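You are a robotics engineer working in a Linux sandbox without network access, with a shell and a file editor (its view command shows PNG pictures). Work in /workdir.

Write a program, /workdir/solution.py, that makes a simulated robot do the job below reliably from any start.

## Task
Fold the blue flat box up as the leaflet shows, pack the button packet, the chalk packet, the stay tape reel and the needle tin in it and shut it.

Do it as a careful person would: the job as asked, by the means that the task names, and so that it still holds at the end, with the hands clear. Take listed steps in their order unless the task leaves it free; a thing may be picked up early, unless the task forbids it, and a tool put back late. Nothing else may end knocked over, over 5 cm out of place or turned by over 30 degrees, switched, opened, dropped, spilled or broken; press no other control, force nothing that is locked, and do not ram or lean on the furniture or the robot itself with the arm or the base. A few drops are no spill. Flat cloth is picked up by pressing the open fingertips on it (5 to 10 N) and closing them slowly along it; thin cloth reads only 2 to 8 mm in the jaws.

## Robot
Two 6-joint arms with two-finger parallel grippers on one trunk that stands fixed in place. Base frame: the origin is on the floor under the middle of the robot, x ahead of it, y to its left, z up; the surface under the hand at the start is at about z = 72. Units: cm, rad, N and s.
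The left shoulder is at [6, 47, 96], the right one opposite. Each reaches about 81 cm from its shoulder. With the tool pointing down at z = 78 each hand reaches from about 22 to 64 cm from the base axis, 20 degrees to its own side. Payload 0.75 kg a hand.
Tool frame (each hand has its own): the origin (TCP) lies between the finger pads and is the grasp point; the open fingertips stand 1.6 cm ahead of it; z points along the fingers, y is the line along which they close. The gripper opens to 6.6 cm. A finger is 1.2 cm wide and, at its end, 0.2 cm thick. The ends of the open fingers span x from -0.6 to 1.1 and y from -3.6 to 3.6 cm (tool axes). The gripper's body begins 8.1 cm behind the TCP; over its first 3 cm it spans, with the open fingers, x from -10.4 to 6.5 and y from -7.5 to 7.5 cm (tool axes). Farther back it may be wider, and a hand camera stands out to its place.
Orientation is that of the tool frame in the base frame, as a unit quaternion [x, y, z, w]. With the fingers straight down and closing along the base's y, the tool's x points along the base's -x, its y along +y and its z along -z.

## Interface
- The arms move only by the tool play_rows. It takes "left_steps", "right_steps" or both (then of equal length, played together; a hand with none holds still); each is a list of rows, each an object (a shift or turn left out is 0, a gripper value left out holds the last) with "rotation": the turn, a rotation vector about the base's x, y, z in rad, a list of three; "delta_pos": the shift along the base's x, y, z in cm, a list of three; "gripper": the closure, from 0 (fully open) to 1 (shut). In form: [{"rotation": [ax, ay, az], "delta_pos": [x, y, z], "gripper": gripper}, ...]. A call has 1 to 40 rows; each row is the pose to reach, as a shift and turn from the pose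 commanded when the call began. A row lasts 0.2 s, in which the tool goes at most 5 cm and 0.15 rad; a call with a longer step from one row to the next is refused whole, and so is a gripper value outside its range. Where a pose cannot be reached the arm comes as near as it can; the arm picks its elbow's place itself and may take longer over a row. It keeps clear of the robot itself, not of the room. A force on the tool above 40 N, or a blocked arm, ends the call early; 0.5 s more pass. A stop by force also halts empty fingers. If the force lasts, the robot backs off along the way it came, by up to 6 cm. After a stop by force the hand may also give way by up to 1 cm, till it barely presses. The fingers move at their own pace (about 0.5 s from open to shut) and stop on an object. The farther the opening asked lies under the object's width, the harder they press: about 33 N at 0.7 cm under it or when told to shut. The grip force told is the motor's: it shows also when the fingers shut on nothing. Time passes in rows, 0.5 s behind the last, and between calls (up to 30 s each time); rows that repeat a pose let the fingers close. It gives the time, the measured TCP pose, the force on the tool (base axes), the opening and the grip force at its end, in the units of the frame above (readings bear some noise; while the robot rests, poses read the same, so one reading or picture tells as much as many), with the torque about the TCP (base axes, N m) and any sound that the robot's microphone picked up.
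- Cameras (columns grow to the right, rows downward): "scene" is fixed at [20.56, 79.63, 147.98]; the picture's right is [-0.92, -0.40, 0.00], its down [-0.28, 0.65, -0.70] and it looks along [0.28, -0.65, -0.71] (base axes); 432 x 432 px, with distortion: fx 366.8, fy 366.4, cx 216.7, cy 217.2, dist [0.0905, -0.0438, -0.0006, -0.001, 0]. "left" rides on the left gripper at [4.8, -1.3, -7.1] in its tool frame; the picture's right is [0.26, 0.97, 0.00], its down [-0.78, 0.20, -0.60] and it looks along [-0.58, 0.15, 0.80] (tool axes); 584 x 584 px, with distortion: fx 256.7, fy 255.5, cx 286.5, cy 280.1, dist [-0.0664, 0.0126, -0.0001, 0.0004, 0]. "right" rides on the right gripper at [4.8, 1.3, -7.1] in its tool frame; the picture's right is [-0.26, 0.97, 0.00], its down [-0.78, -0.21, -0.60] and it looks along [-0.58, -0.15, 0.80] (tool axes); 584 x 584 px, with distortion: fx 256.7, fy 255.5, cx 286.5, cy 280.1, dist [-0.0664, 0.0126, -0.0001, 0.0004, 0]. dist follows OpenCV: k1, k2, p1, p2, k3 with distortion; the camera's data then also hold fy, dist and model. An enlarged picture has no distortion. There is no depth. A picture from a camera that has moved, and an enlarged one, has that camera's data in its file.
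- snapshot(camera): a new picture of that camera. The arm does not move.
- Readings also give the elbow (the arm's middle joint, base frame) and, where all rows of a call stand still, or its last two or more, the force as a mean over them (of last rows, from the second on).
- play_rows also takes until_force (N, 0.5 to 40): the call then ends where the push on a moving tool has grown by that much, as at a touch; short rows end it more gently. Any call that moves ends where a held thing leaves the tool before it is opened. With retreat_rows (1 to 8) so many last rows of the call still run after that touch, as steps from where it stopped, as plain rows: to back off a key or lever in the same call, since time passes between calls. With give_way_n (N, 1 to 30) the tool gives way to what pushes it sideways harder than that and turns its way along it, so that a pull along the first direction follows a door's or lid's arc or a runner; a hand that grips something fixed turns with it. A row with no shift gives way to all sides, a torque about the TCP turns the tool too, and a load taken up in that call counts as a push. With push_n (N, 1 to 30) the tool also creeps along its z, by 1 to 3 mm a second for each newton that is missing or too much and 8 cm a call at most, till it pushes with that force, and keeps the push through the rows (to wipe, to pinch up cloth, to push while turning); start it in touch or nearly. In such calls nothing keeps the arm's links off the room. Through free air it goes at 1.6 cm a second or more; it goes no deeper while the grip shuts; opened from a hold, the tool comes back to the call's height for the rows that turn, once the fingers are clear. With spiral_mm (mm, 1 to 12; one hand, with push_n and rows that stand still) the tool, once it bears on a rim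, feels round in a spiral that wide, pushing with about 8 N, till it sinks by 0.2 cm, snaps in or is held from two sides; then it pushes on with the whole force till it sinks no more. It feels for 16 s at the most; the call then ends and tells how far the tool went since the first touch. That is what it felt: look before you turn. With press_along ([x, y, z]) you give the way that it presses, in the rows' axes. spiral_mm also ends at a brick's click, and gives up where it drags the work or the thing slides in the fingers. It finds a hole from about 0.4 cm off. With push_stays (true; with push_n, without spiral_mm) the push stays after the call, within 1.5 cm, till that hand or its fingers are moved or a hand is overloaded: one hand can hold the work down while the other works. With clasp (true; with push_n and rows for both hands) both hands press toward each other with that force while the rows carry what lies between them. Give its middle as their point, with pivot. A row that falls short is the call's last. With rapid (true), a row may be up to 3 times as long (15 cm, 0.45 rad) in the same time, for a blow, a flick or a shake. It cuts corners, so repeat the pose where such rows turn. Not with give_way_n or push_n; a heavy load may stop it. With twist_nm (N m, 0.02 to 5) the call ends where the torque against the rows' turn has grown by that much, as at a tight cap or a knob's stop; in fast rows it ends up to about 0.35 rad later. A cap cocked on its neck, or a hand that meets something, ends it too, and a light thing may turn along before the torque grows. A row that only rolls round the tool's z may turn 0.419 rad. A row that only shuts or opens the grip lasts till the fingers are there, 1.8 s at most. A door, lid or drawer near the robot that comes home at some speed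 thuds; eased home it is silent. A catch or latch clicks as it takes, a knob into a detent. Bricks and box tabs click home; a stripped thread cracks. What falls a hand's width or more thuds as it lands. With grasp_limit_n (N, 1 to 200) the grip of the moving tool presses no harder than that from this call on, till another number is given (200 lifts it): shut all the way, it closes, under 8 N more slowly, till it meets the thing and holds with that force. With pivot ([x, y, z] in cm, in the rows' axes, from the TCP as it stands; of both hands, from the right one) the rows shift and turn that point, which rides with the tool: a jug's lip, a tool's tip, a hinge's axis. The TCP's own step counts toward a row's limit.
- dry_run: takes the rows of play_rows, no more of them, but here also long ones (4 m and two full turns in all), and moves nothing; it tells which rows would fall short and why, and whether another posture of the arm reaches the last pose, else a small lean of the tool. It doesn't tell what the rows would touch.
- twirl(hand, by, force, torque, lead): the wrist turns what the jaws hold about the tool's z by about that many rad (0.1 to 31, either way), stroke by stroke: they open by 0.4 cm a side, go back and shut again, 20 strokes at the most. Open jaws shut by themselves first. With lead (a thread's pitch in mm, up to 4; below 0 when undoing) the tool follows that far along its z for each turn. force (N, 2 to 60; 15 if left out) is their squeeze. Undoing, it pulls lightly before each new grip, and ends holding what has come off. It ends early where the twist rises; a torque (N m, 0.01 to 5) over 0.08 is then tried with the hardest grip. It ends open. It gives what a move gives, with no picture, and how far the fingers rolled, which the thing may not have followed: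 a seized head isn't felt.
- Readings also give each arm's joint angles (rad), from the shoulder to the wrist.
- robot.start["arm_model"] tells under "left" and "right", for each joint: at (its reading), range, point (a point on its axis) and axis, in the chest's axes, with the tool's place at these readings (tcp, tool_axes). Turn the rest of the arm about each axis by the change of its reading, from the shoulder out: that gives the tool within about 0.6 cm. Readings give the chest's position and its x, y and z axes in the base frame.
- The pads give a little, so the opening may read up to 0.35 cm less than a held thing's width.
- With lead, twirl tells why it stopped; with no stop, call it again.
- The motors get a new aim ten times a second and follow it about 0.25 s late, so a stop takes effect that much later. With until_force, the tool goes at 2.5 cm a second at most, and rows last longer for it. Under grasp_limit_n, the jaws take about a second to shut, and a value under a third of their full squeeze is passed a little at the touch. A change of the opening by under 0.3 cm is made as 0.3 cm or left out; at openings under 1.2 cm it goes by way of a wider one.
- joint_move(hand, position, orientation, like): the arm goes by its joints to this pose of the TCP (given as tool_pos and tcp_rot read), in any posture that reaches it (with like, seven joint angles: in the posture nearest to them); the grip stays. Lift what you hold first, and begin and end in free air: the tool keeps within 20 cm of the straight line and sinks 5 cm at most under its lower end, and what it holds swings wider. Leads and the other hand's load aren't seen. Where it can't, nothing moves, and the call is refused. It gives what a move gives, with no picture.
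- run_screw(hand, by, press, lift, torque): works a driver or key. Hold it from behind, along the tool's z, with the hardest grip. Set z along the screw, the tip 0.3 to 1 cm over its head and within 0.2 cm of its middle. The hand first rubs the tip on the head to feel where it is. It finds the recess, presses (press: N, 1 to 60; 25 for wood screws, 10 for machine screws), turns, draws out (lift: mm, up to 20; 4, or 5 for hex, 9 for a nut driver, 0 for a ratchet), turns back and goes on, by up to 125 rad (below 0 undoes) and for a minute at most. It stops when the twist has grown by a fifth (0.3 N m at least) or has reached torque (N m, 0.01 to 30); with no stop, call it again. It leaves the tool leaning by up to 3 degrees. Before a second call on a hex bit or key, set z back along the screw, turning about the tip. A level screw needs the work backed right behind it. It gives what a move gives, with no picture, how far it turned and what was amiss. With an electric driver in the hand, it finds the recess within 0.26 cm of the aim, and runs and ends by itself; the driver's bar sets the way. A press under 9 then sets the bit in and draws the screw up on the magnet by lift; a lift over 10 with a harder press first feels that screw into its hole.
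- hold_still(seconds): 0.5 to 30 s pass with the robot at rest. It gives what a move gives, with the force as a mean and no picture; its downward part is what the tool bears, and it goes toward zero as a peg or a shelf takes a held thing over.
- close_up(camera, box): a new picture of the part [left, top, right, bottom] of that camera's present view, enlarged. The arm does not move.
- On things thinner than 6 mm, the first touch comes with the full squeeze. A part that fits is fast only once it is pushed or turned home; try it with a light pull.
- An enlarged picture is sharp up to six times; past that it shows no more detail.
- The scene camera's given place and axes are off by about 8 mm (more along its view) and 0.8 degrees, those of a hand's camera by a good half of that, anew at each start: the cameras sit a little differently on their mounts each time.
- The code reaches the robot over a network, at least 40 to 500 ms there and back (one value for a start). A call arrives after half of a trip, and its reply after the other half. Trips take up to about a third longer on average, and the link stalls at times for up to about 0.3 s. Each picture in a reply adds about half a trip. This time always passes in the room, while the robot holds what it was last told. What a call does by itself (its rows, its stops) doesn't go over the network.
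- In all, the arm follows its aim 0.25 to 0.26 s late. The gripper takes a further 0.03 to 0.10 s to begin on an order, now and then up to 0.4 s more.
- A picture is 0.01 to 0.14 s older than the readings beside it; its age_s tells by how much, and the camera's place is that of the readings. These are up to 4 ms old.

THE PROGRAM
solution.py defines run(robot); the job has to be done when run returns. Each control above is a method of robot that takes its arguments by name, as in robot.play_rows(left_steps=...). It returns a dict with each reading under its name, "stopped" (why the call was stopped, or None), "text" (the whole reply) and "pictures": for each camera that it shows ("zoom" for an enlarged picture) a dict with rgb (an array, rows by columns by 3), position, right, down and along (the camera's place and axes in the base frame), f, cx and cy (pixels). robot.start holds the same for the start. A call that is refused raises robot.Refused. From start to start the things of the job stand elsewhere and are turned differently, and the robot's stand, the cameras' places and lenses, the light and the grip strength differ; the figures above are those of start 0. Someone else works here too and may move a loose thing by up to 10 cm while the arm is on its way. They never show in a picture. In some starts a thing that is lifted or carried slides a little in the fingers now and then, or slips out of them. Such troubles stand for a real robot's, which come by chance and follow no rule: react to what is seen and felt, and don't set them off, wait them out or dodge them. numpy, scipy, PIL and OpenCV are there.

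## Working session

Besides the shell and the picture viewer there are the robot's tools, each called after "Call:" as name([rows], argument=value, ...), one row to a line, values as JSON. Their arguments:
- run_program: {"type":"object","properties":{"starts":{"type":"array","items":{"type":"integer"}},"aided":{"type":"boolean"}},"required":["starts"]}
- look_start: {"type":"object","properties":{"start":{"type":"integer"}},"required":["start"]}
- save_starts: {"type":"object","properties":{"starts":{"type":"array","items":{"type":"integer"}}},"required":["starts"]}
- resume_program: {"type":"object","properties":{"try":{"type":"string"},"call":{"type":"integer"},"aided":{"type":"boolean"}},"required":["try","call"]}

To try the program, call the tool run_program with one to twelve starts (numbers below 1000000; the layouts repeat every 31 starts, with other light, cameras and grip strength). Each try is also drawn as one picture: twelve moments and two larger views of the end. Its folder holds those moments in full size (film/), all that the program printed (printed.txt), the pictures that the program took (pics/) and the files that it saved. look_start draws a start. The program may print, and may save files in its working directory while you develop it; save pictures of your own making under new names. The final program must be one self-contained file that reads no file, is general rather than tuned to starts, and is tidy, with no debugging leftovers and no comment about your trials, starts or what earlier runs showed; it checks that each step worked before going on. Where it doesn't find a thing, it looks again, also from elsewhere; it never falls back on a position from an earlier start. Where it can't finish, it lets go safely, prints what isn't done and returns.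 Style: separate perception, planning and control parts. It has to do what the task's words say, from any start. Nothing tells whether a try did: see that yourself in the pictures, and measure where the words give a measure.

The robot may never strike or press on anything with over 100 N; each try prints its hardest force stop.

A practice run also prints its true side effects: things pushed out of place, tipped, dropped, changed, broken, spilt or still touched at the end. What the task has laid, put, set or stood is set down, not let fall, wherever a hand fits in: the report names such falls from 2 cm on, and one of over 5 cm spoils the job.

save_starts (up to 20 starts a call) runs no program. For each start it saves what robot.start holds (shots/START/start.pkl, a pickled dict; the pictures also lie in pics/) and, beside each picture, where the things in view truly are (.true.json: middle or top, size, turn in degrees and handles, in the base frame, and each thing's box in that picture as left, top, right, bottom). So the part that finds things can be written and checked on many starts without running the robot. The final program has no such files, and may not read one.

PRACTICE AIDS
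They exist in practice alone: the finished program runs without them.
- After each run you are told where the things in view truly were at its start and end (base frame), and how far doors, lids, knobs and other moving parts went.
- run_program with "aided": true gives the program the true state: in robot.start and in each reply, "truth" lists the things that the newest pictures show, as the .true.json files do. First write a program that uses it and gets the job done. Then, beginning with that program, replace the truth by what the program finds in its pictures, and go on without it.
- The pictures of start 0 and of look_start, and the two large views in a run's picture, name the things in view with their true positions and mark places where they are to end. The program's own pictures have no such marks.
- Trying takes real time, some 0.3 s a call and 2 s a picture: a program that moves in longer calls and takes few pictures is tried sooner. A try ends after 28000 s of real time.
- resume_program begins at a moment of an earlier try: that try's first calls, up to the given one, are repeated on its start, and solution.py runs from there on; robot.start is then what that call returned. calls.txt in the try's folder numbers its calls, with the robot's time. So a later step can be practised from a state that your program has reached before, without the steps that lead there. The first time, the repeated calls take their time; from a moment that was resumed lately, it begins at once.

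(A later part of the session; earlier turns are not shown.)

```bash
cd /workdir; ls -la . src dev tmp | head -120; wc -l src/*.py dev/*.py
```

```text
.:
total 148
drwxr-xr-x  9 agent agent  4096 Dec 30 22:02 .
drwxr-xr-x 22 root  root   4096 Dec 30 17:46 ..
drwxr-xr-x  2 agent agent  4096 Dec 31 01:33 dev
-rwxr-xr-x  1 agent agent   735 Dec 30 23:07 mk.py
-rwxr-xr-x  1 agent agent    48 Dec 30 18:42 mk.sh
drwxr-xr-x  2 agent agent  4096 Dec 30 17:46 pics
drwxr-xr-x 54 agent agent  4096 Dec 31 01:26 runs
-rwxr-xr-x  1 agent agent  1387 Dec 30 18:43 sheet.py
drwxr-xr-x 22 agent agent  4096 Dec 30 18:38 shots
-rw-r--r--  1 agent agent 91727 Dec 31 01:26 solution.py
drwxr-xr-x  2 agent agent  4096 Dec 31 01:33 src
drwxr-xr-x  3 agent agent  4096 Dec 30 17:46 start0
drwxr-xr-x  3 agent agent  4096 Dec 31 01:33 tmp

dev:
total 92
drwxr-xr-x 2 agent agent  4096 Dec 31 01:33 .
drwxr-xr-x 9 agent agent  4096 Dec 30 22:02 ..
-rw-r--r-- 1 agent agent 11757 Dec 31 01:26 common.py
-rw-r--r-- 1 agent agent 11757 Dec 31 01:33 common_old.py
-rw-r--r-- 1 agent agent  4767 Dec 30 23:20 dev.py
-rw-r--r-- 1 agent agent   573 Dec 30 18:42 e1.py
-rw-r--r-- 1 agent agent   952 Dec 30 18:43 e2.py
-rw-r--r-- 1 agent agent  1186 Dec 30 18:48 e3.py
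-rw-r--r-- 1 agent agent  1376 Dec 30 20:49 e4.py
-rw-r--r-- 1 agent agent  1247 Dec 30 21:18 e5.py
-rw-r--r-- 1 agent agent  1185 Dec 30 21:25 e6.py
-rw-r--r-- 1 agent agent   984 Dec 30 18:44 kin.py
-rw-r--r-- 1 agent agent  5261 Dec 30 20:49 lab.py
-rw-r--r-- 1 agent agent  1086 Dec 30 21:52 off.py
-rw-r--r-- 1 agent agent  2798 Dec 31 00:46 over.py
-rw-r--r-- 1 agent agent   342 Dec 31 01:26 x.py
-rw-r--r-- 1 agent agent  1658 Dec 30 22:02 x1.py

src:
total 108
drwxr-xr-x 2 agent agent  4096 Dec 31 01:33 .
drwxr-xr-x 9 agent agent  4096 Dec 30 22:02 ..
-rw-r--r-- 1 agent agent  3031 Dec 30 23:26 a_base.py
-rw-r--r-- 1 agent agent  4190 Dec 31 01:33 b_carton.py
-rw-r--r-- 1 agent agent  4357 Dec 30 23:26 c_robot.py
-rw-r--r-- 1 agent agent  9020 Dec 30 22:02 d_vision.py
-rw-r--r-- 1 agent agent  6919 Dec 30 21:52 e_tracker.py
-rw-r--r-- 1 agent agent  5129 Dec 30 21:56 f_search.py
-rw-r--r-- 1 agent agent  1413 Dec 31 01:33 g_table.py
-rw-r--r-- 1 agent agent  7099 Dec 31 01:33 h_reach.py
-rw-r--r-- 1 agent agent  4747 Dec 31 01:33 i_sites.py
-rw-r--r-- 1 agent agent 12415 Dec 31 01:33 j_moves.py
-rw-r--r-- 1 agent agent  5204 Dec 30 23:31 k_arm.py
-rw-r--r-- 1 agent agent  4346 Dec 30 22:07 m_bench.py

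tmp:
total 9536
drwxr-xr-x 3 agent agent    4096 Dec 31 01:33 .
drwxr-xr-x 9 agent agent    4096 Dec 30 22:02 ..
-rw-r--r-- 1 agent agent   80356 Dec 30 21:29 cal.pkl
-rw-r--r-- 1 agent agent    1415 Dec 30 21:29 cal1.py
-rw-r--r-- 1 agent agent    2595 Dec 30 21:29 cal2.py
-rw-r--r-- 1 agent agent 1045369 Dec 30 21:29 d11.png
-rw-r--r-- 1 agent agent 1009273 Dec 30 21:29 d3.png
-rw-r--r-- 1 agent agent    1157 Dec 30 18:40 geo.py
-rw-r--r-- 1 agent agent     382 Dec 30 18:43 grid.py
-rw-r--r-- 1 agent agent    1227 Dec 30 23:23 kid.py
-rw-r--r-- 1 agent agent    1200 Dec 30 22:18 lay.py
-rw-r--r-- 1 agent agent 1725721 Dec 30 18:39 leaf.png
-rw-r--r-- 1 agent agent 1038612 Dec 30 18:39 leaf1.png
-rw-r--r-- 1 agent agent    1039 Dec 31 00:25 m.py
-rw-r--r-- 1 agent agent     811 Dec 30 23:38 map.py
-rw-r--r-- 1 agent agent    1278 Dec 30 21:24 maps.py
-rw-r--r-- 1 agent agent 1672131 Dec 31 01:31 s.png
-rw-r--r-- 1 agent agent 3114846 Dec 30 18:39 scenes.png
drwxr-xr-x 2 agent agent    4096 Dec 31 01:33 src_old
-rw-r--r-- 1 agent agent    1078 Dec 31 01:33 t.py
-rw-r--r-- 1 agent agent    1068 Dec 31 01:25 u.py
-rw-r--r-- 1 agent agent     485 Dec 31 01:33 v.py
   105 src/a_base.py
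    98 src/b_carton.py
    93 src/c_robot.py
   165 src/d_vision.py
   121 src/e_tracker.py
   105 src/f_search.py
    30 src/g_table.py
   139 src/h_reach.py
    94 src/i_sites.py
   237 src/j_moves.py
   122 src/k_arm.py
    85 src/m_bench.py
   154 dev/common.py
   154 dev/common_old.py
    73 dev/dev.py
    10 dev/e1.py
    17 dev/e2.py
    25 dev/e3.py
    26 dev/e4.py
    25 dev/e5.py
    20 dev/e6.py
    18 dev/kin.py
    96 dev/lab.py
    14 dev/off.py
    29 dev/over.py
     7 dev/x.py
    25 dev/x1.py
  2087 total
```

```bash
cd /workdir; cat src/a_base.py src/b_carton.py src/c_robot.py
```

```text
import copy

import cv2
import numpy as np
from scipy.spatial.transform import Rotation

# ---------------------------------------------------------------- geometry

EX, EY, EZ = np.eye(3)


def unit(v):
    v = np.asarray(v, float)
    return v / np.linalg.norm(v)


def turn(rotvec):
    return cv2.Rodrigues(np.asarray(rotvec, float))[0]


def turn_deg(axis, degrees):
    return turn(unit(axis) * np.radians(degrees))


def rotvec_of(matrix):
    return Rotation.from_matrix(matrix).as_rotvec()


def sind(degrees):
    return np.sin(np.radians(degrees))


def cosd(degrees):
    return np.cos(np.radians(degrees))


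def wrap_deg(degrees):
    return (degrees + 180.0) % 360.0 - 180.0


def axes_from(z, y):
    """The frame with this z whose y is as near as may be to the given one."""
    z = unit(z)
    y = unit(np.asarray(y, float) - z * np.dot(y, z))
    return np.column_stack([np.cross(y, z), y, z])


class Pose:
    """A rigid placement: position p and axes R."""

    def __init__(self, p=(0, 0, 0), R=None):
        self.p = np.array(p, float)
        self.R = np.eye(3) if R is None else np.array(R, float)

    def __matmul__(self, other):
        return Pose(self.p + self.R @ other.p, self.R @ other.R)

    def __call__(self, points):
        return np.asarray(points, float) @ self.R.T + self.p

    def inverse(self):
        return Pose(-self.R.T @ self.p, self.R.T)

    def shifted(self, shift):
        return Pose(self.p + shift, self.R)

    def toward(self, other, share):
        spin = turn(share * rotvec_of(other.R @ self.R.T))
        return Pose(self.p + share * (other.p - self.p), spin @ self.R)

    @property
    def yaw(self):
        return np.degrees(np.arctan2(self.R[1, 0], self.R[0, 0]))

    @staticmethod
    def about(point, rotvec):
        R = turn(rotvec)
        return Pose(point - R @ point, R)


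def anticlockwise(polygon):
    polygon = np.array(polygon, float)
    return polygon if cv2.contourArea(np.float32(polygon), True) > 0 else polygon[::-1]


def inside_polygon(points, polygon):
    """Which of the 2D points lie in the convex, counter-clockwise polygon, as depth inside it."""
    along = np.roll(polygon, -1, 0) - polygon
    inward = np.column_stack([-along[:, 1], along[:, 0]]) / np.linalg.norm(along, axis=1)[:, None]
    return (points @ inward.T - (polygon * inward).sum(1)).min(1)


def pose_gap(a, b):
    """Distance in cm, with a degree of turn counting as a millimetre."""
    return float(np.hypot(np.linalg.norm(a.p - b.p), 0.1 * np.degrees(np.linalg.norm(rotvec_of(a.R @ b.R.T)))))


def densified(poses, step, turn_step=None):
    """The way through the poses, less the first, in steps of at most so many cm and a matching turn."""
    path = []
    for a, b in zip(poses, poses[1:]):
        angle = np.linalg.norm(rotvec_of(a.R @ b.R.T))
        count = int(max(np.linalg.norm(b.p - a.p) / step, angle / (turn_step or min(0.12, 0.12 * step)))) + 1
        path += [a.toward(b, share) for share in np.arange(1, count + 1) / count]
    return path


# ---------------------------------------------------------------- the carton's design

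TABLE_Z = 72.0
CARD = 0.3


class Panel:
    """One stiff piece of the blank, in the blank's flat coordinates (x across, y toward the lid)."""

    def __init__(self, parent, hinge, out, outline):
        self.parent = parent
        self.hinge = np.array([*hinge, 0.0])
        self.out = np.array([*out, 0.0])
        self.axis = np.cross(self.out, EZ)
        self.outline = anticlockwise(outline)
        self.length = float((self.outline @ self.out[:2]).max() - self.hinge @ self.out)


def mirrored(points, sign):
    return [(sign * x, y) for x, y in points]


def both_halves(points):
    return list(points) + mirrored(points, -1)[::-1]


def design_panels():
    panels = {
        "floor": Panel(None, (0, 0), (0, 1), both_halves([(9.15, -7.4), (9.15, 7.4)])),
        "front wall": Panel("floor", (0, -7.4), (0, -1), both_halves([(9.2, -12.1), (9.2, -7.4)])),
        "wall top": Panel("front wall", (0, -12.1), (0, -1), both_halves([(8.8, -12.8), (8.8, -12.1)])),
        "inner wall": Panel("wall top", (0, -12.8), (0, -1), both_halves([(8.55, -17.27), (8.83, -12.8)])),
        "back wall": Panel("floor", (0, 7.4), (0, 1), both_halves([(9.15, 7.4), (9.15, 12.1)])),
        "lid": Panel("back wall", (0, 12.1), (0, 1), both_halves([(8.75, 12.1), (8.75, 25.85)])),
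        "lid flap": Panel("lid", (0, 25.85), (0, 1), both_halves([(8.2, 25.85), (7.15, 29.85)])),
    }
    for name, s in (("left", -1), ("right", 1)):
        panels[name + " side"] = Panel("floor", (s * 9.15, 0), (s, 0), mirrored(
            [(9.15, -7.05), (13.85, -7.05), (13.85, 7.05), (9.15, 7.05)], s))
        panels[name + " front ear"] = Panel(name + " side", (s * 11.55, -7.05), (0, -1), mirrored(
            [(9.45, -7.05), (9.45, -13.05), (12.7, -13.05), (13.7, -11.0), (13.7, -7.05)], s))
        panels[name + " back ear"] = Panel(name + " side", (s * 11.55, 7.05), (0, 1), mirrored(
            [(9.5, 7.05), (13.7, 7.05), (13.7, 10.5), (12.7, 12.45), (9.5, 12.45)], s))
        panels[name + " lid wing"] = Panel("lid", (s * 8.7, 20.3), (s, 0), mirrored(
            [(8.7, 12.7), (9.4, 12.8), (10.2, 13.3), (11.0, 14.2), (11.8, 15.4), (12.6, 17.0),
             (12.6, 23.7), (8.7, 25.2)], s))
    return panels


PANELS = design_panels()
FOLDS = [name for name in PANELS if name != "floor"]
TAB_SPAN = (3.2, 6.85)
SLOTS = [np.array(mirrored([(3.2, -6.95), (6.85, -6.95), (6.85, -6.5), (3.2, -6.5)], s)) for s in (-1, 1)]


def lineage(name):
    """The creases between the floor and this panel."""
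    return [] if name == "floor" else lineage(PANELS[name].parent) + [name]


def hinge_frame(name, along=0.0):
    """In flat coordinates: origin on the crease, x out over the panel, z out of its inner face."""
    panel = PANELS[name]
    return Pose(panel.hinge + along * panel.axis, np.column_stack([panel.out, -panel.axis, EZ]))


class Carton:
    """Where the carton is (pose of its floor's mid-plane) and how far each crease is folded."""

    def __init__(self, pose, angles=None):
        self.pose = pose
        self.angles = {name: 0.0 for name in FOLDS}
        self.angles.update(angles or {})

    @staticmethod
    def on_table(x, y, yaw, angles=None):
        return Carton(Pose([x, y, TABLE_Z + CARD / 2], turn_deg(EZ, yaw)), angles)

    def changed(self, angles=None, pose=None):
        return Carton(pose or self.pose, {**self.angles, **(angles or {})})

    def placements(self):
        """For each panel, the pose that takes its flat coordinates to the base frame."""
        placed = {"floor": self.pose}
        for name in FOLDS:
            panel = PANELS[name]
            placed[name] = placed[panel.parent] @ Pose.about(panel.hinge, panel.axis * np.radians(self.angles[name]))
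        return placed

    def crease(self, name, along=0.0):
        """The crease's frame in the base frame, as it rides on the parent panel."""
        return self.placements()[PANELS[name].parent] @ hinge_frame(name, along)

    def corners(self):
        placed = self.placements()
        return {name: placed[name](np.pad(PANELS[name].outline, ((0, 0), (0, 1)))) for name in PANELS}


# ---------------------------------------------------------------- the robot's design

JOINTS = [0, 1, 3, 4, 5, 6]
JOINT_STIFFNESS = np.array([45.0, 265.0, 227.0, 30.0, 45.0, 10.0])
ROW_SHIFT, ROW_TURN = 4.8, 0.145
FULL_OPENING = 6.6
TIP_X, TIP_Z = 0.3, 1.6
FINGER_SECTIONS = [(TIP_Z, -0.2, 0.8, 0.2), (-2.5, -1.1, 1.9, 1.7), (-6.6, -1.8, 3.2, 3.3)]


def finger_corners(opening, side):
    """Corners of one wedge-shaped finger in the tool frame, from the tip back."""
    return np.array([[x, side * (opening / 2 + out), z] for z, low, high, thick in FINGER_SECTIONS
                     for x, out in ((high, 0), (low, 0), (low, thick), (high, thick))])


def spin(axis, angles):
    """Turns about the y (1) or z (2) axis for an array of angles."""
    a, b = (axis + 1) % 3, (axis + 2) % 3
    R = np.zeros(np.shape(angles) + (3, 3))
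    R[..., axis, axis] = 1
    R[..., a, a] = R[..., b, b] = np.cos(angles)
    R[..., b, a] = np.sin(angles)
    R[..., a, b] = -R[..., b, a]
    return R


class Linkage:
    """An arm with a swivel, two pitch joints and a roll-pitch-roll wrist."""

    def __init__(self, model, chest):
        points, at = np.array(model["point"])[JOINTS], np.array(model["at"])[JOINTS]
        self.low, self.high = np.array(model["range"])[JOINTS].T
        self.sense = np.sign(model["axis"][0][2])
        self.shoulder = points[1] + chest
        self.upper = (spin(2, self.sense * at[0]) @ spin(1, at[1])).T @ (points[2] - points[1]) * [1, 0, 1]
        self.fore = np.linalg.norm(points[4] - points[2])
        self.hand = np.linalg.norm(model["tcp"] - points[4])

    def chain(self, q):
        """The tool's pose, with a point on each joint's axis and that axis."""
        R, point, points, axes = np.eye(3), self.shoulder, [], []
        links = [0 * EZ, self.upper, self.fore * EZ, 0 * EZ, 0 * EZ, self.hand * EZ]
        for angle, axis, link in zip(q, self.sense * np.outer([1, 0, 0, 1, 0, 1], EZ) + np.outer(
                [0, 1, 1, 0, 1, 0], EY), links):
            points.append(point)
            axes.append(R @ axis)
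            R = R @ turn(axis * angle)
            point = point + R @ link
        return Pose(point, R), np.array(points), np.array(axes)

    def tool(self, q):
        return self.chain(q)[0]

    def solve(self, p, R):
        """Joint angles for arrays of poses (elbow up, wrist bent forward) and the spare reach in cm."""
        span = p - self.hand * R[..., 2] - self.shoulder
        far, upper = np.linalg.norm(span, axis=-1), np.linalg.norm(self.upper)
        bearing = np.arctan2(span[..., 1], span[..., 0])
        slope = np.arctan2(np.hypot(span[..., 0], span[..., 1]), span[..., 2])
        rise = np.arccos(np.clip((upper ** 2 + far ** 2 - self.fore ** 2) / (2 * upper * far), -1, 1))
        fall = np.arccos(np.clip((self.fore ** 2 + far ** 2 - upper ** 2) / (2 * self.fore * far), -1, 1))
        pitch = slope - rise - np.arctan2(self.upper[0], self.upper[2])
        M = np.swapaxes(spin(2, bearing) @ spin(1, slope + fall), -1, -2) @ R
        q = np.stack([self.sense * bearing, pitch, slope + fall - pitch,
                      self.sense * np.arctan2(M[..., 1, 2], M[..., 0, 2]),
                      np.arccos(np.clip(M[..., 2, 2], -1, 1)),
                      self.sense * np.arctan2(M[..., 2, 1], -M[..., 2, 0])], -1)
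        return q, upper + self.fore - far

    @staticmethod
    def flipped(q):
        """The other wrist posture for the same pose."""
        q = q * [1, 1, 1, 1, -1, 1] + [0, 0, 0, np.pi, 0, np.pi]
        return (q + np.pi) % (2 * np.pi) - np.pi

    def nearest(self, q, like):
        """Of the postures equal to q, the one nearest to like; rolls may come out past their limits."""
        options = [like + (option - like + np.pi) % (2 * np.pi) - np.pi for option in (q, self.flipped(q))]
        first = np.abs(options[0] - like).sum(-1) <= np.abs(options[1] - like).sum(-1)
        return np.where(first[..., None], *options)

    def track(self, p, R, start):
        """Joint angles along paths (second last axis of p), carried on from the start posture."""
        q, spare = self.solve(p, R)
        for step in range(q.shape[-2]):
            q[..., step, :] = start = self.nearest(q[..., step, :], start)
        return q, spare

    def slack(self, q):
        return np.minimum(q - self.low, self.high - q).min(-1)
```

```bash
cd /workdir; cat src/d_vision.py src/e_tracker.py src/f_search.py src/g_table.py
```

```text
# ---------------------------------------------------------------- perception: pictures and edges

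def disc(radius):
    return cv2.getStructuringElement(cv2.MORPH_ELLIPSE, (2 * radius + 1, 2 * radius + 1))


def sample(image, pixels, outside=0.0):
    pixels = np.float32(np.clip(pixels, -1e4, 1e4))
    return cv2.remap(image, pixels[..., 0], pixels[..., 1], cv2.INTER_LINEAR, borderValue=outside)


class Picture:
    """A camera picture with its lens, and maps of what is card and what is robot."""

    def __init__(self, camera, data, joints=None):
        self.camera, self.joints, self.rgb = camera, joints, data["rgb"]
        self.pose = Pose(data["position"], axes_from(data["along"], data["down"]))
        self.focal = np.array([data["f"], data.get("fy", data["f"])])
        self.centre = np.array([data["cx"], data["cy"]])
        self.dist = np.array(data.get("dist", np.zeros(5)), float)
        self.size = np.array(self.rgb.shape[1::-1])
        self.smooth = cv2.GaussianBlur(np.float32(self.rgb), (0, 0), 0.8)
        red, green, blue = cv2.split(self.smooth)
        self.blue = blue - (red + green) / 2
        self.card = np.float32((blue > 1.04 * green + 1) & (blue + 6 > 1.4 * (red + 6)))
        self.chroma = self.smooth.max(-1) - self.smooth.min(-1)
        self.hidden = self.fingers = np.zeros_like(self.blue)
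        grey = np.uint8((self.smooth.max(-1) < 115) & (self.chroma < 0.14 * self.smooth.max(-1) + 6))
        self.hide(cv2.morphologyEx(grey, cv2.MORPH_OPEN, disc(5)), 3)

    def hide(self, mask, margin):
        self.hidden = np.maximum(self.hidden, cv2.dilate(mask, disc(margin)))

    def hide_fingers(self, mount, opening, margin):
        mask = np.zeros(self.blue.shape, np.uint8)
        for side in (-1, 1):
            corners = finger_corners(opening, side)
            edges = np.linspace(corners[:-4], corners[4:], 6).reshape(-1, 3)
            edges = edges[mount.inverse()(edges)[:, 2] > 1.0]
            outline = np.vstack([self.project(edges, mount), [self.centre + [400 * side, 400]]])
            cv2.fillConvexPoly(mask, cv2.convexHull(np.int32(outline)), 1)
        self.fingers = np.float32(mask)
        self.hide(mask, margin)

    def project(self, points, pose):
        """Pixels of points; far outside the picture for what is not ahead of the lens."""
        local = pose.inverse()(points)
        flat = local[..., :2] / np.maximum(local[..., 2:], 1e-3)
        r2 = np.minimum((flat ** 2).sum(-1, keepdims=True), 4.0)
        return flat * (1 + self.dist[0] * r2 + self.dist[1] * r2 ** 2) * self.focal + self.centre

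    def slopes(self, points, pose):
        """Pixel change per cm of the points' motion."""
        pixels = self.project(points, pose)
        return np.stack([self.project(points + 0.01 * e, pose) - pixels for e in np.eye(3)], -1) * 100

    def rays(self, pixels, pose):
        bent = (np.asarray(pixels, float) - self.centre) / self.focal
        flat = bent
        for _ in range(8):
            r2 = (flat ** 2).sum(-1, keepdims=True)
            flat = bent / (1 + self.dist[0] * r2 + self.dist[1] * r2 ** 2)
        return np.concatenate([flat, np.ones_like(r2)], -1) @ pose.R.T

    def in_view(self, pixels, margin=0):
        return ((pixels >= margin) & (pixels < self.size - 1 - margin)).all(-1)


def design_rim(spacing=0.45):
    """Points along all panel edges: panel, place, outward direction and the panel across a crease."""
    names, rim = list(PANELS), []
    for name, panel in PANELS.items():
        joined = [other for other in names if PANELS[other].parent == name or panel.parent == other]
        holes = [anticlockwise(slot)[::-1] for slot in SLOTS] if name == "floor" else []
        for outline in [panel.outline] + holes:
            for a, b in zip(outline, np.roll(outline, -1, 0)):
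                count = int(np.linalg.norm(b - a) / spacing)
                outward = unit([b[1] - a[1], a[0] - b[0]])
                for share in (np.arange(count) + 0.5) / max(count, 1):
                    point = a + share * (b - a)
                    if name == "inner wall" and outward[1] < -0.9 and TAB_SPAN[0] < abs(point[0]) < TAB_SPAN[1]:
                        continue
                    across = [other for other in joined
                              if inside_polygon((point + 0.05 * outward)[None], PANELS[other].outline)[0] > 0]
                    rim.append((names.index(name), [*point, 0], [*outward, 0], names.index((across + [name])[0])))
    return [np.array(column) for column in zip(*rim)]


RIM_PANEL, RIM_POINT, RIM_OUTWARD, RIM_ACROSS = design_rim()
RIM_MOVED_BY = np.array([[fold in lineage(name) for fold in FOLDS] for name in PANELS])[RIM_PANEL]


def visible_rim(carton, eye):
    """The rim points at which a blue face ends as seen from the eye: indices, places, outward steps, normals."""
    placed = list(carton.placements().values())
    R, p = np.array([q.R for q in placed]), np.array([q.p for q in placed])
    facing = np.sign(((eye - p) * R[:, :, 2]).sum(1))
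    normal = R[RIM_PANEL, :, 2] * facing[RIM_PANEL, None]
    points = np.einsum("nij,nj->ni", R[RIM_PANEL], RIM_POINT) + p[RIM_PANEL] + normal * CARD / 2
    outward = np.einsum("nij,nj->ni", R[RIM_PANEL], RIM_OUTWARD)
    sight = eye - points
    keep = (RIM_ACROSS == RIM_PANEL) | (facing[RIM_ACROSS] != facing[RIM_PANEL])
    keep &= (sight * normal).sum(1) > 0.12 * np.linalg.norm(sight, axis=1)
    for index, (panel, pose) in enumerate(zip(PANELS.values(), placed)):
        start, way = pose.inverse()(points), sight @ pose.R
        share = (facing[index] * CARD / 2 - start[:, 2]) / np.where(np.abs(way[:, 2]) < 1e-6, 1e-6, way[:, 2])
        hit = start[:, :2] + share[:, None] * way[:, :2]
        blocks = (share * np.linalg.norm(sight, axis=1) > 0.25) & (share < 1) & (RIM_PANEL != index)
        keep &= ~(blocks & (inside_polygon(hit, panel.outline) > -0.15))
    chosen = np.flatnonzero(keep)
    return chosen, points[chosen], outward[chosen], normal[chosen]


def find_edges(picture, pixels, normals, reach):
    """How far along each normal the blue really ends (nan where no clear edge lies within reach)."""
    steps = np.arange(-reach - 3.0, reach + 3.5)
    line = pixels[:, None] + steps[None, :, None] * normals[:, None]
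    blue, card, hidden = sample(picture.blue, line), sample(picture.card, line), sample(picture.hidden, line, 1.0)
    drop = blue[:, 1:-3] - blue[:, 3:-1]
    level = np.maximum(np.maximum(blue[:, :-4], blue[:, 1:-3]), 12.0)
    clear = (drop > 0.25 * level) & (np.maximum(card[:, :-4], card[:, 1:-3]) > 0.5)
    clear &= np.maximum(hidden[:, :-4], hidden[:, 4:]) < 0.1
    peak = clear[:, 1:-1] & (drop[:, 1:-1] >= drop[:, :-2]) & (drop[:, 1:-1] > drop[:, 2:])
    places = steps[3:-3]
    best = np.where(peak, np.abs(places), np.inf).argmin(1)
    rows = np.arange(len(pixels))
    before, top, after = drop[rows, best], drop[rows, best + 1], drop[rows, best + 2]
    fine = 0.5 * (before - after) / np.minimum(before - 2 * top + after, -1e-3)
    return np.where(peak[rows, best], places[best] + fine, np.nan)


def edge_evidence(picture, camera, carton, reach):
    """Rim points in open view: indices, places, pixel change per cm of their motion, pixel misses."""
    chosen, points, outward, faces = visible_rim(carton, camera.p)
    pixels = picture.project(points, camera)
    seen = picture.in_view(pixels, 4) & (sample(picture.hidden, pixels[None], 1.0)[0] < 0.1)
    chosen, points, outward, faces, pixels = (a[seen] for a in (chosen, points, outward, faces, pixels))
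    if len(chosen) == 0:
        return chosen, points, points, np.zeros(0)
    slopes = picture.slopes(points, camera)
    along = np.einsum("nij,nj->ni", slopes, np.cross(faces, outward))
    normals = along[:, ::-1] * [1, -1] / (np.linalg.norm(along, axis=1, keepdims=True) + 1e-9)
    normals *= np.sign((np.einsum("nij,nj->ni", slopes, outward) * normals).sum(1))[:, None]
    return chosen, points, np.einsum("ni,nij->nj", normals, slopes), find_edges(picture, pixels, normals, reach)


def find_fingertips(pictures, mount):
    """Tool points and pixels of the open fingers' foremost corners, from pictures with changing backdrops."""
    chroma = np.median([picture.chroma for picture in pictures], 0)
    found = []
    for side in (-1, 1):
        corners = finger_corners(FULL_OPENING, side)
        apex, low, back = pictures[0].project(corners[[0, 1, 7]], mount)
        ahead = unit(unit(apex - low) + unit(apex - back))
        left, top = np.int32(apex) - 45
        window = chroma[top:top + 90, left:left + 90]
        grey = np.uint8(window < np.percentile(window, [5, 75]).mean())
        _, labels, stats, _ = cv2.connectedComponentsWithStats(grey)
        pixels = np.argwhere(labels == 1 + stats[1:, cv2.CC_STAT_AREA].argmax())[:, ::-1] + [left, top]
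        foremost = pixels[np.argsort(pixels @ ahead)[-3:]].mean(0) + 1.2 * ahead
        if np.linalg.norm(foremost - apex) < 38:
            found.append((corners[0], foremost))
    return found


# ---------------------------------------------------------------- perception: calibration and tracking

BLOCK = {"left": slice(0, 12), "right": slice(12, 24), "scene": slice(24, 30)}
PLACE, ANGLES, UNKNOWNS = slice(30, 36), slice(36, 36 + len(FOLDS)), 36 + len(FOLDS)
HAND_SPREAD = [*np.radians([0.6, 0.6, 0.8, 2.0, 2.0, 3.0]), 0.45, 0.45, 0.45, *np.radians([0.4] * 3)]
SCENE_SPREAD = [1.0, 1.0, 1.0, *np.radians([0.8] * 3)]
SHAKE_SPREAD = np.array([0.05, 0.05, 0.05, *np.radians([0.1] * 3)])


class Tracker:
    """One joint estimate of the arms' joint offsets, the cameras' mounts and the carton's state."""

    def __init__(self, linkages, mounts):
        self.linkages, self.mounts = linkages, mounts
        self.errors = np.zeros(30)
        self.carton = Carton.on_table(0, 0, 0)
        self.cov = np.diag(np.square([*HAND_SPREAD, *HAND_SPREAD, *SCENE_SPREAD, 3, 3, 0.1, 1e-3, 1e-3, 0.1,
                                      *[2e-3] * len(FOLDS)]))

    def offsets(self, hand):
        return self.errors[BLOCK[hand]][:6]

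    def mount(self, hand):
        error = self.errors[BLOCK[hand]]
        return Pose(self.mounts[hand].p + error[6:9], turn(error[9:]) @ self.mounts[hand].R)

    def camera(self, picture):
        """Where the picture was really taken, and how that pose moves with the calibration."""
        error = self.errors[BLOCK[picture.camera]]
        if picture.camera == "scene":
            return Pose(picture.pose.p + error[:3], turn(error[3:]) @ picture.pose.R), np.eye(6)
        linkage = self.linkages[picture.camera]
        tool, points, axes = linkage.chain(picture.joints + error[:6])
        told = linkage.tool(picture.joints).inverse() @ picture.pose
        pose = tool @ Pose(told.p + error[6:9], turn(error[9:]) @ told.R)
        by_joints = np.vstack([np.cross(axes, pose.p - points).T, axes.T])
        return pose, np.hstack([by_joints, np.kron(np.eye(2), tool.R)])

    def expect(self, carton, shift, yaw, folds):
        """Take the carton to be about like this, give or take cm, degrees and degrees for the named folds."""
        self.carton = carton
        spread = np.zeros(UNKNOWNS)
        spread[PLACE] = shift, shift, 0, 0, 0, np.radians(yaw)
        spread[ANGLES] = np.radians([folds.get(name, 0.0) for name in FOLDS])
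        self.cov = self.cov + np.diag(spread ** 2)

    def doubt(self, name):
        return np.degrees(np.sqrt(np.diag(self.cov)[ANGLES][FOLDS.index(name)]))

    def apply(self, errors, carton, change):
        self.errors = errors + change[:30]
        pose = Pose(carton.pose.p + change[PLACE][:3], turn(change[PLACE][3:]) @ carton.pose.R)
        angles = {name: carton.angles[name] + step for name, step in zip(FOLDS, np.degrees(change[ANGLES]))}
        self.carton = Carton(pose, angles)

    def edge_rows(self, picture, shake, reach):
        """Linear equations from one picture: by the unknowns, by its own shake, and the misses."""
        camera, by_errors = self.camera(picture)
        camera = Pose(camera.p + shake[:3], turn(shake[3:]) @ camera.R)
        chosen, points, slopes, misses = edge_evidence(picture, camera, self.carton, reach)
        found = np.isfinite(misses)
        chosen, points, slopes, misses = chosen[found], points[found], slopes[found], misses[found]
        by_camera = -np.hstack([slopes, np.cross(points - camera.p, slopes)])
        rows = np.zeros((len(misses), UNKNOWNS))
        rows[:, BLOCK[picture.camera]] = by_camera @ by_errors
        rows[:, PLACE] = np.hstack([slopes, np.cross(points - self.carton.pose.p, slopes)])
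        placed = self.carton.placements()
        hinges = np.array([placed[name](PANELS[name].hinge) for name in FOLDS])
        axes = np.array([placed[name].R @ PANELS[name].axis for name in FOLDS])
        swing = np.cross(axes, points[:, None] - hinges)
        rows[:, ANGLES] = np.einsum("nfi,ni->nf", swing, slopes) * RIM_MOVED_BY[chosen]
        return rows, by_camera, misses

    def fit(self, pictures, reaches, guess=None):
        """Correct everything by the carton's edges, seeking them within ever fewer pixels."""
        errors, carton, prior = self.errors, self.carton, np.linalg.inv(self.cov)
        state = np.zeros(UNKNOWNS + 6 * len(pictures))
        if guess is not None:
            state[PLACE] = np.r_[guess.pose.p - carton.pose.p, rotvec_of(guess.pose.R @ carton.pose.R.T)]
            state[ANGLES] = np.radians([guess.angles[name] - carton.angles[name] for name in FOLDS])
        stiffness = np.diag(np.r_[np.zeros(UNKNOWNS), np.tile(SHAKE_SPREAD ** -2, len(pictures))])
        stiffness[:UNKNOWNS, :UNKNOWNS] = prior
        for reach in reaches:
            self.apply(errors, carton, state)
            blocks, misses = [], []
            for index, picture in enumerate(pictures):
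                own = slice(UNKNOWNS + 6 * index, UNKNOWNS + 6 * index + 6)
                rows, by_camera, miss = self.edge_rows(picture, state[own], reach)
                blocks.append(np.pad(rows, ((0, 0), (0, 6 * len(pictures)))))
                blocks[-1][:, own] = by_camera
                misses.append(miss)
            rows, misses, step = np.vstack(blocks), np.concatenate(misses), np.zeros(len(state))
            for _ in range(4):
                weights = 1 / (1 + ((misses - rows @ step) / (0.3 * reach)) ** 2) / (1.0 + 0.4 * reach) ** 2
                information = stiffness + rows.T @ (rows * weights[:, None])
                step = np.linalg.solve(information, rows.T @ (weights * misses) - stiffness @ state)
            state = state + step
        self.apply(errors, carton, state)
        self.cov = np.linalg.inv(information)[:UNKNOWNS, :UNKNOWNS]

    def fit_fingertips(self, hand, pictures):
        """Correct a hand camera's mount by where it shows the fingertips."""
        for point, pixel in find_fingertips(pictures, self.mount(hand)):
            mount = self.mount(hand)
            slopes = pictures[0].slopes(point[None], mount)[0]
            rows = np.zeros((2, UNKNOWNS))
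            rows[:, BLOCK[hand]][:, 6:] = -np.hstack([slopes, np.cross(point - mount.p, slopes)])
            gain = self.cov @ rows.T @ np.linalg.inv(rows @ self.cov @ rows.T + 1.2 ** 2 * np.eye(2))
            self.apply(self.errors, self.carton, gain @ (pixel - pictures[0].project(point, mount)))
            self.cov = self.cov - gain @ rows @ self.cov

    def agreement(self, pictures, carton=None, fold=None):
        """How many rim points (of those that a fold moves) lie on an edge, and how many should show."""
        hits = total = 0
        for picture in pictures:
            chosen, _, _, misses = edge_evidence(picture, self.camera(picture)[0], carton or self.carton, 3)
            counted = RIM_MOVED_BY[chosen, FOLDS.index(fold)] if fold else np.ones(len(chosen), bool)
            hits, total = hits + (np.abs(misses[counted]) < 2.5).sum(), total + counted.sum()
        return hits, total


# ---------------------------------------------------------------- perception: finding the carton

CELL = 0.5
GRID_X, GRID_Y = np.meshgrid(np.arange(-10, 100, CELL), np.arange(-70, 90, CELL))
GRID_ORIGIN = np.array([GRID_X[0, 0], GRID_Y[0, 0]])


def seen_from_above(picture, camera, image, height=TABLE_Z, outside=0.0):
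    """A map of the picture laid out on the level grid at this height."""
    points = np.stack([GRID_X, GRID_Y, np.full_like(GRID_X, height)], -1)
    pixels = picture.project(points, camera)
    sight = points - camera.p
    pixels[sight @ camera.R[:, 2] < 0.45 * np.linalg.norm(sight, axis=-1)] = -9
    return sample(image, pixels, outside)


def blank_guesses(tracker, pictures):
    """The two likeliest poses of the flat blank, end for end; none if too little of it shows."""
    votes = np.zeros(GRID_X.shape, np.float32)
    for picture in pictures:
        vote = (2 * picture.card - 1) * (1 - picture.hidden)
        votes += seen_from_above(picture, tracker.camera(picture)[0], vote) / len(pictures)
    half, matches = int(32 / CELL), []
    padded = np.pad(votes, half)
    for yaw in np.arange(-180, 180, 4.0):
        shape = np.zeros((2 * half + 1, 2 * half + 1), np.float32)
        for corners in Carton.on_table(0, 0, yaw).corners().values():
            cv2.fillConvexPoly(shape, np.int32((corners[:, :2] / CELL + half) * 16), 1.0, shift=4)
        _, score, _, cell = cv2.minMaxLoc(cv2.matchTemplate(padded, shape, cv2.TM_CCORR))
        matches.append((score / shape.sum(), yaw, np.array(cell) * CELL + GRID_ORIGIN))
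    best = max(matches, key=lambda match: match[0])
    other = max((m for m in matches if abs(wrap_deg(m[1] - best[1])) > 120), key=lambda match: match[0])
    return [Carton.on_table(*place, yaw) for _, yaw, place in (best, other)] if best[0] > 0.15 else []


class Silhouettes:
    """Scores how well a carton's outline covers the blue in some pictures."""

    SHRINK = 3

    def __init__(self, tracker, pictures):
        self.views = [(picture, tracker.camera(picture)[0], cv2.resize(
            (2 * picture.card - 1) * (1 - picture.hidden), None, fx=1 / self.SHRINK, fy=1 / self.SHRINK,
            interpolation=cv2.INTER_AREA)) for picture in pictures]

    def score(self, carton):
        outlines = [np.linspace(c, np.roll(c, -1, 0), 3, endpoint=False, axis=1).reshape(-1, 3)
                    for c in carton.corners().values()]
        points, cuts = np.vstack(outlines), np.cumsum([len(outline) for outline in outlines])[:-1]
        total = 0.0
        for picture, camera, votes in self.views:
            pixels = np.clip((picture.project(points, camera) + 0.5) / self.SHRINK - 0.5, -1e3, 1e3)
            shape = np.zeros(votes.shape, np.uint8)
            for outline in np.split(np.int32(pixels * 16), cuts):
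                cv2.fillPoly(shape, [outline], 1, shift=4)
            total += votes[shape > 0].sum()
        return total

    def climb(self, carton, folds, steps=(4.0, 2.0, 1.0, 0.5, 0.25)):
        """The best cover near this carton, by shifting it, turning it and bending the named folds."""
        def varied(base, kind, amount):
            if kind in FOLDS:
                return base.changed({kind: base.angles[kind] + 6 * amount})
            shift, yaw = {"x": (EX, 0), "y": (EY, 0), "yaw": (0 * EX, 3)}[kind]
            return base.changed(pose=Pose(base.pose.p + amount * shift, turn_deg(EZ, yaw * amount) @ base.pose.R))

        best = self.score(carton)
        for step in steps:
            for _ in range(8):
                before = best
                for kind in ["x", "y", "yaw"] + (list(folds) if step <= 2.0 else []):
                    for trial in (varied(carton, kind, step), varied(carton, kind, -step)):
                        score = self.score(trial)
                        if score > best + 3:
                            best, carton = score, trial
                            break
                if best == before:
                    break
        return carton


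def scan_fold(tracker, pictures, carton, name, span):
    """The carton with one fold set to where its edges show best."""
    def merit(angle):
        hits, total = tracker.agreement(pictures, carton.changed({name: angle}), name)
        return (hits - 0.35 * total) - 4 * ((angle - tracker.carton.angles[name]) / span) ** 2

    angles = tracker.carton.angles[name] + np.arange(-span, span + 1, 3.0)
    return carton.changed({name: max(angles[(angles > -25) & (angles < 185)], key=merit)})


def follow_carton(tracker, pictures):
    """Bring the tracker up to date with new pictures; gives the share of the rim that it then finds."""
    loose = [name for name in FOLDS if tracker.doubt(name) > 4]
    guess = Silhouettes(tracker, pictures).climb(tracker.carton, loose)
    trial = copy.copy(tracker)
    trial.fit(pictures, (10, 7, 5, 3), guess)
    guess = trial.carton
    for name in loose:
        guess = scan_fold(tracker, pictures, guess, name, min(3 * tracker.doubt(name), 75))
    tracker.fit(pictures, (6, 5, 4, 3, 3), guess)
    hits, total = tracker.agreement(pictures)
    return hits / max(total, 60)


# ---------------------------------------------------------------- perception: the free table

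def tints(rgb):
    """Colour without brightness: green against red, and yellow against blue."""
    red, green, blue = np.log(np.moveaxis(np.float32(rgb), -1, 0) + 8)
    return np.stack([green - red, (red + green) / 2 - blue], -1)


def covered_cells(outlines):
    mask = np.zeros(GRID_X.shape, np.uint8)
    for outline in outlines:
        cv2.fillConvexPoly(mask, cv2.convexHull(np.int32((outline[:, :2] - GRID_ORIGIN) / CELL * 16)), 1, shift=4)
    return mask


def bare_table(tracker, pictures):
    """The grid cells at which some picture shows the green that the table has round the carton."""
    under = covered_cells(tracker.carton.corners().values())
    around = cv2.dilate(under, disc(14)) > cv2.dilate(under, disc(3))
    bare = np.zeros(GRID_X.shape, bool)
    for picture in pictures:
        tint = seen_from_above(picture, tracker.camera(picture)[0], tints(picture.smooth))
        greenish = around & (tint[..., 0] > 0.12)
        if greenish.sum() > 100:
            table = np.median(tint[greenish], 0)
            along, across = tint @ unit(table), tint @ unit([-table[1], table[0]])
            bare |= (along > 0.35 * np.linalg.norm(table)) & (np.abs(across) < 0.6 * along)
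    return cv2.morphologyEx(cv2.morphologyEx(np.uint8(bare), cv2.MORPH_CLOSE, disc(1)), cv2.MORPH_OPEN, disc(3))
```

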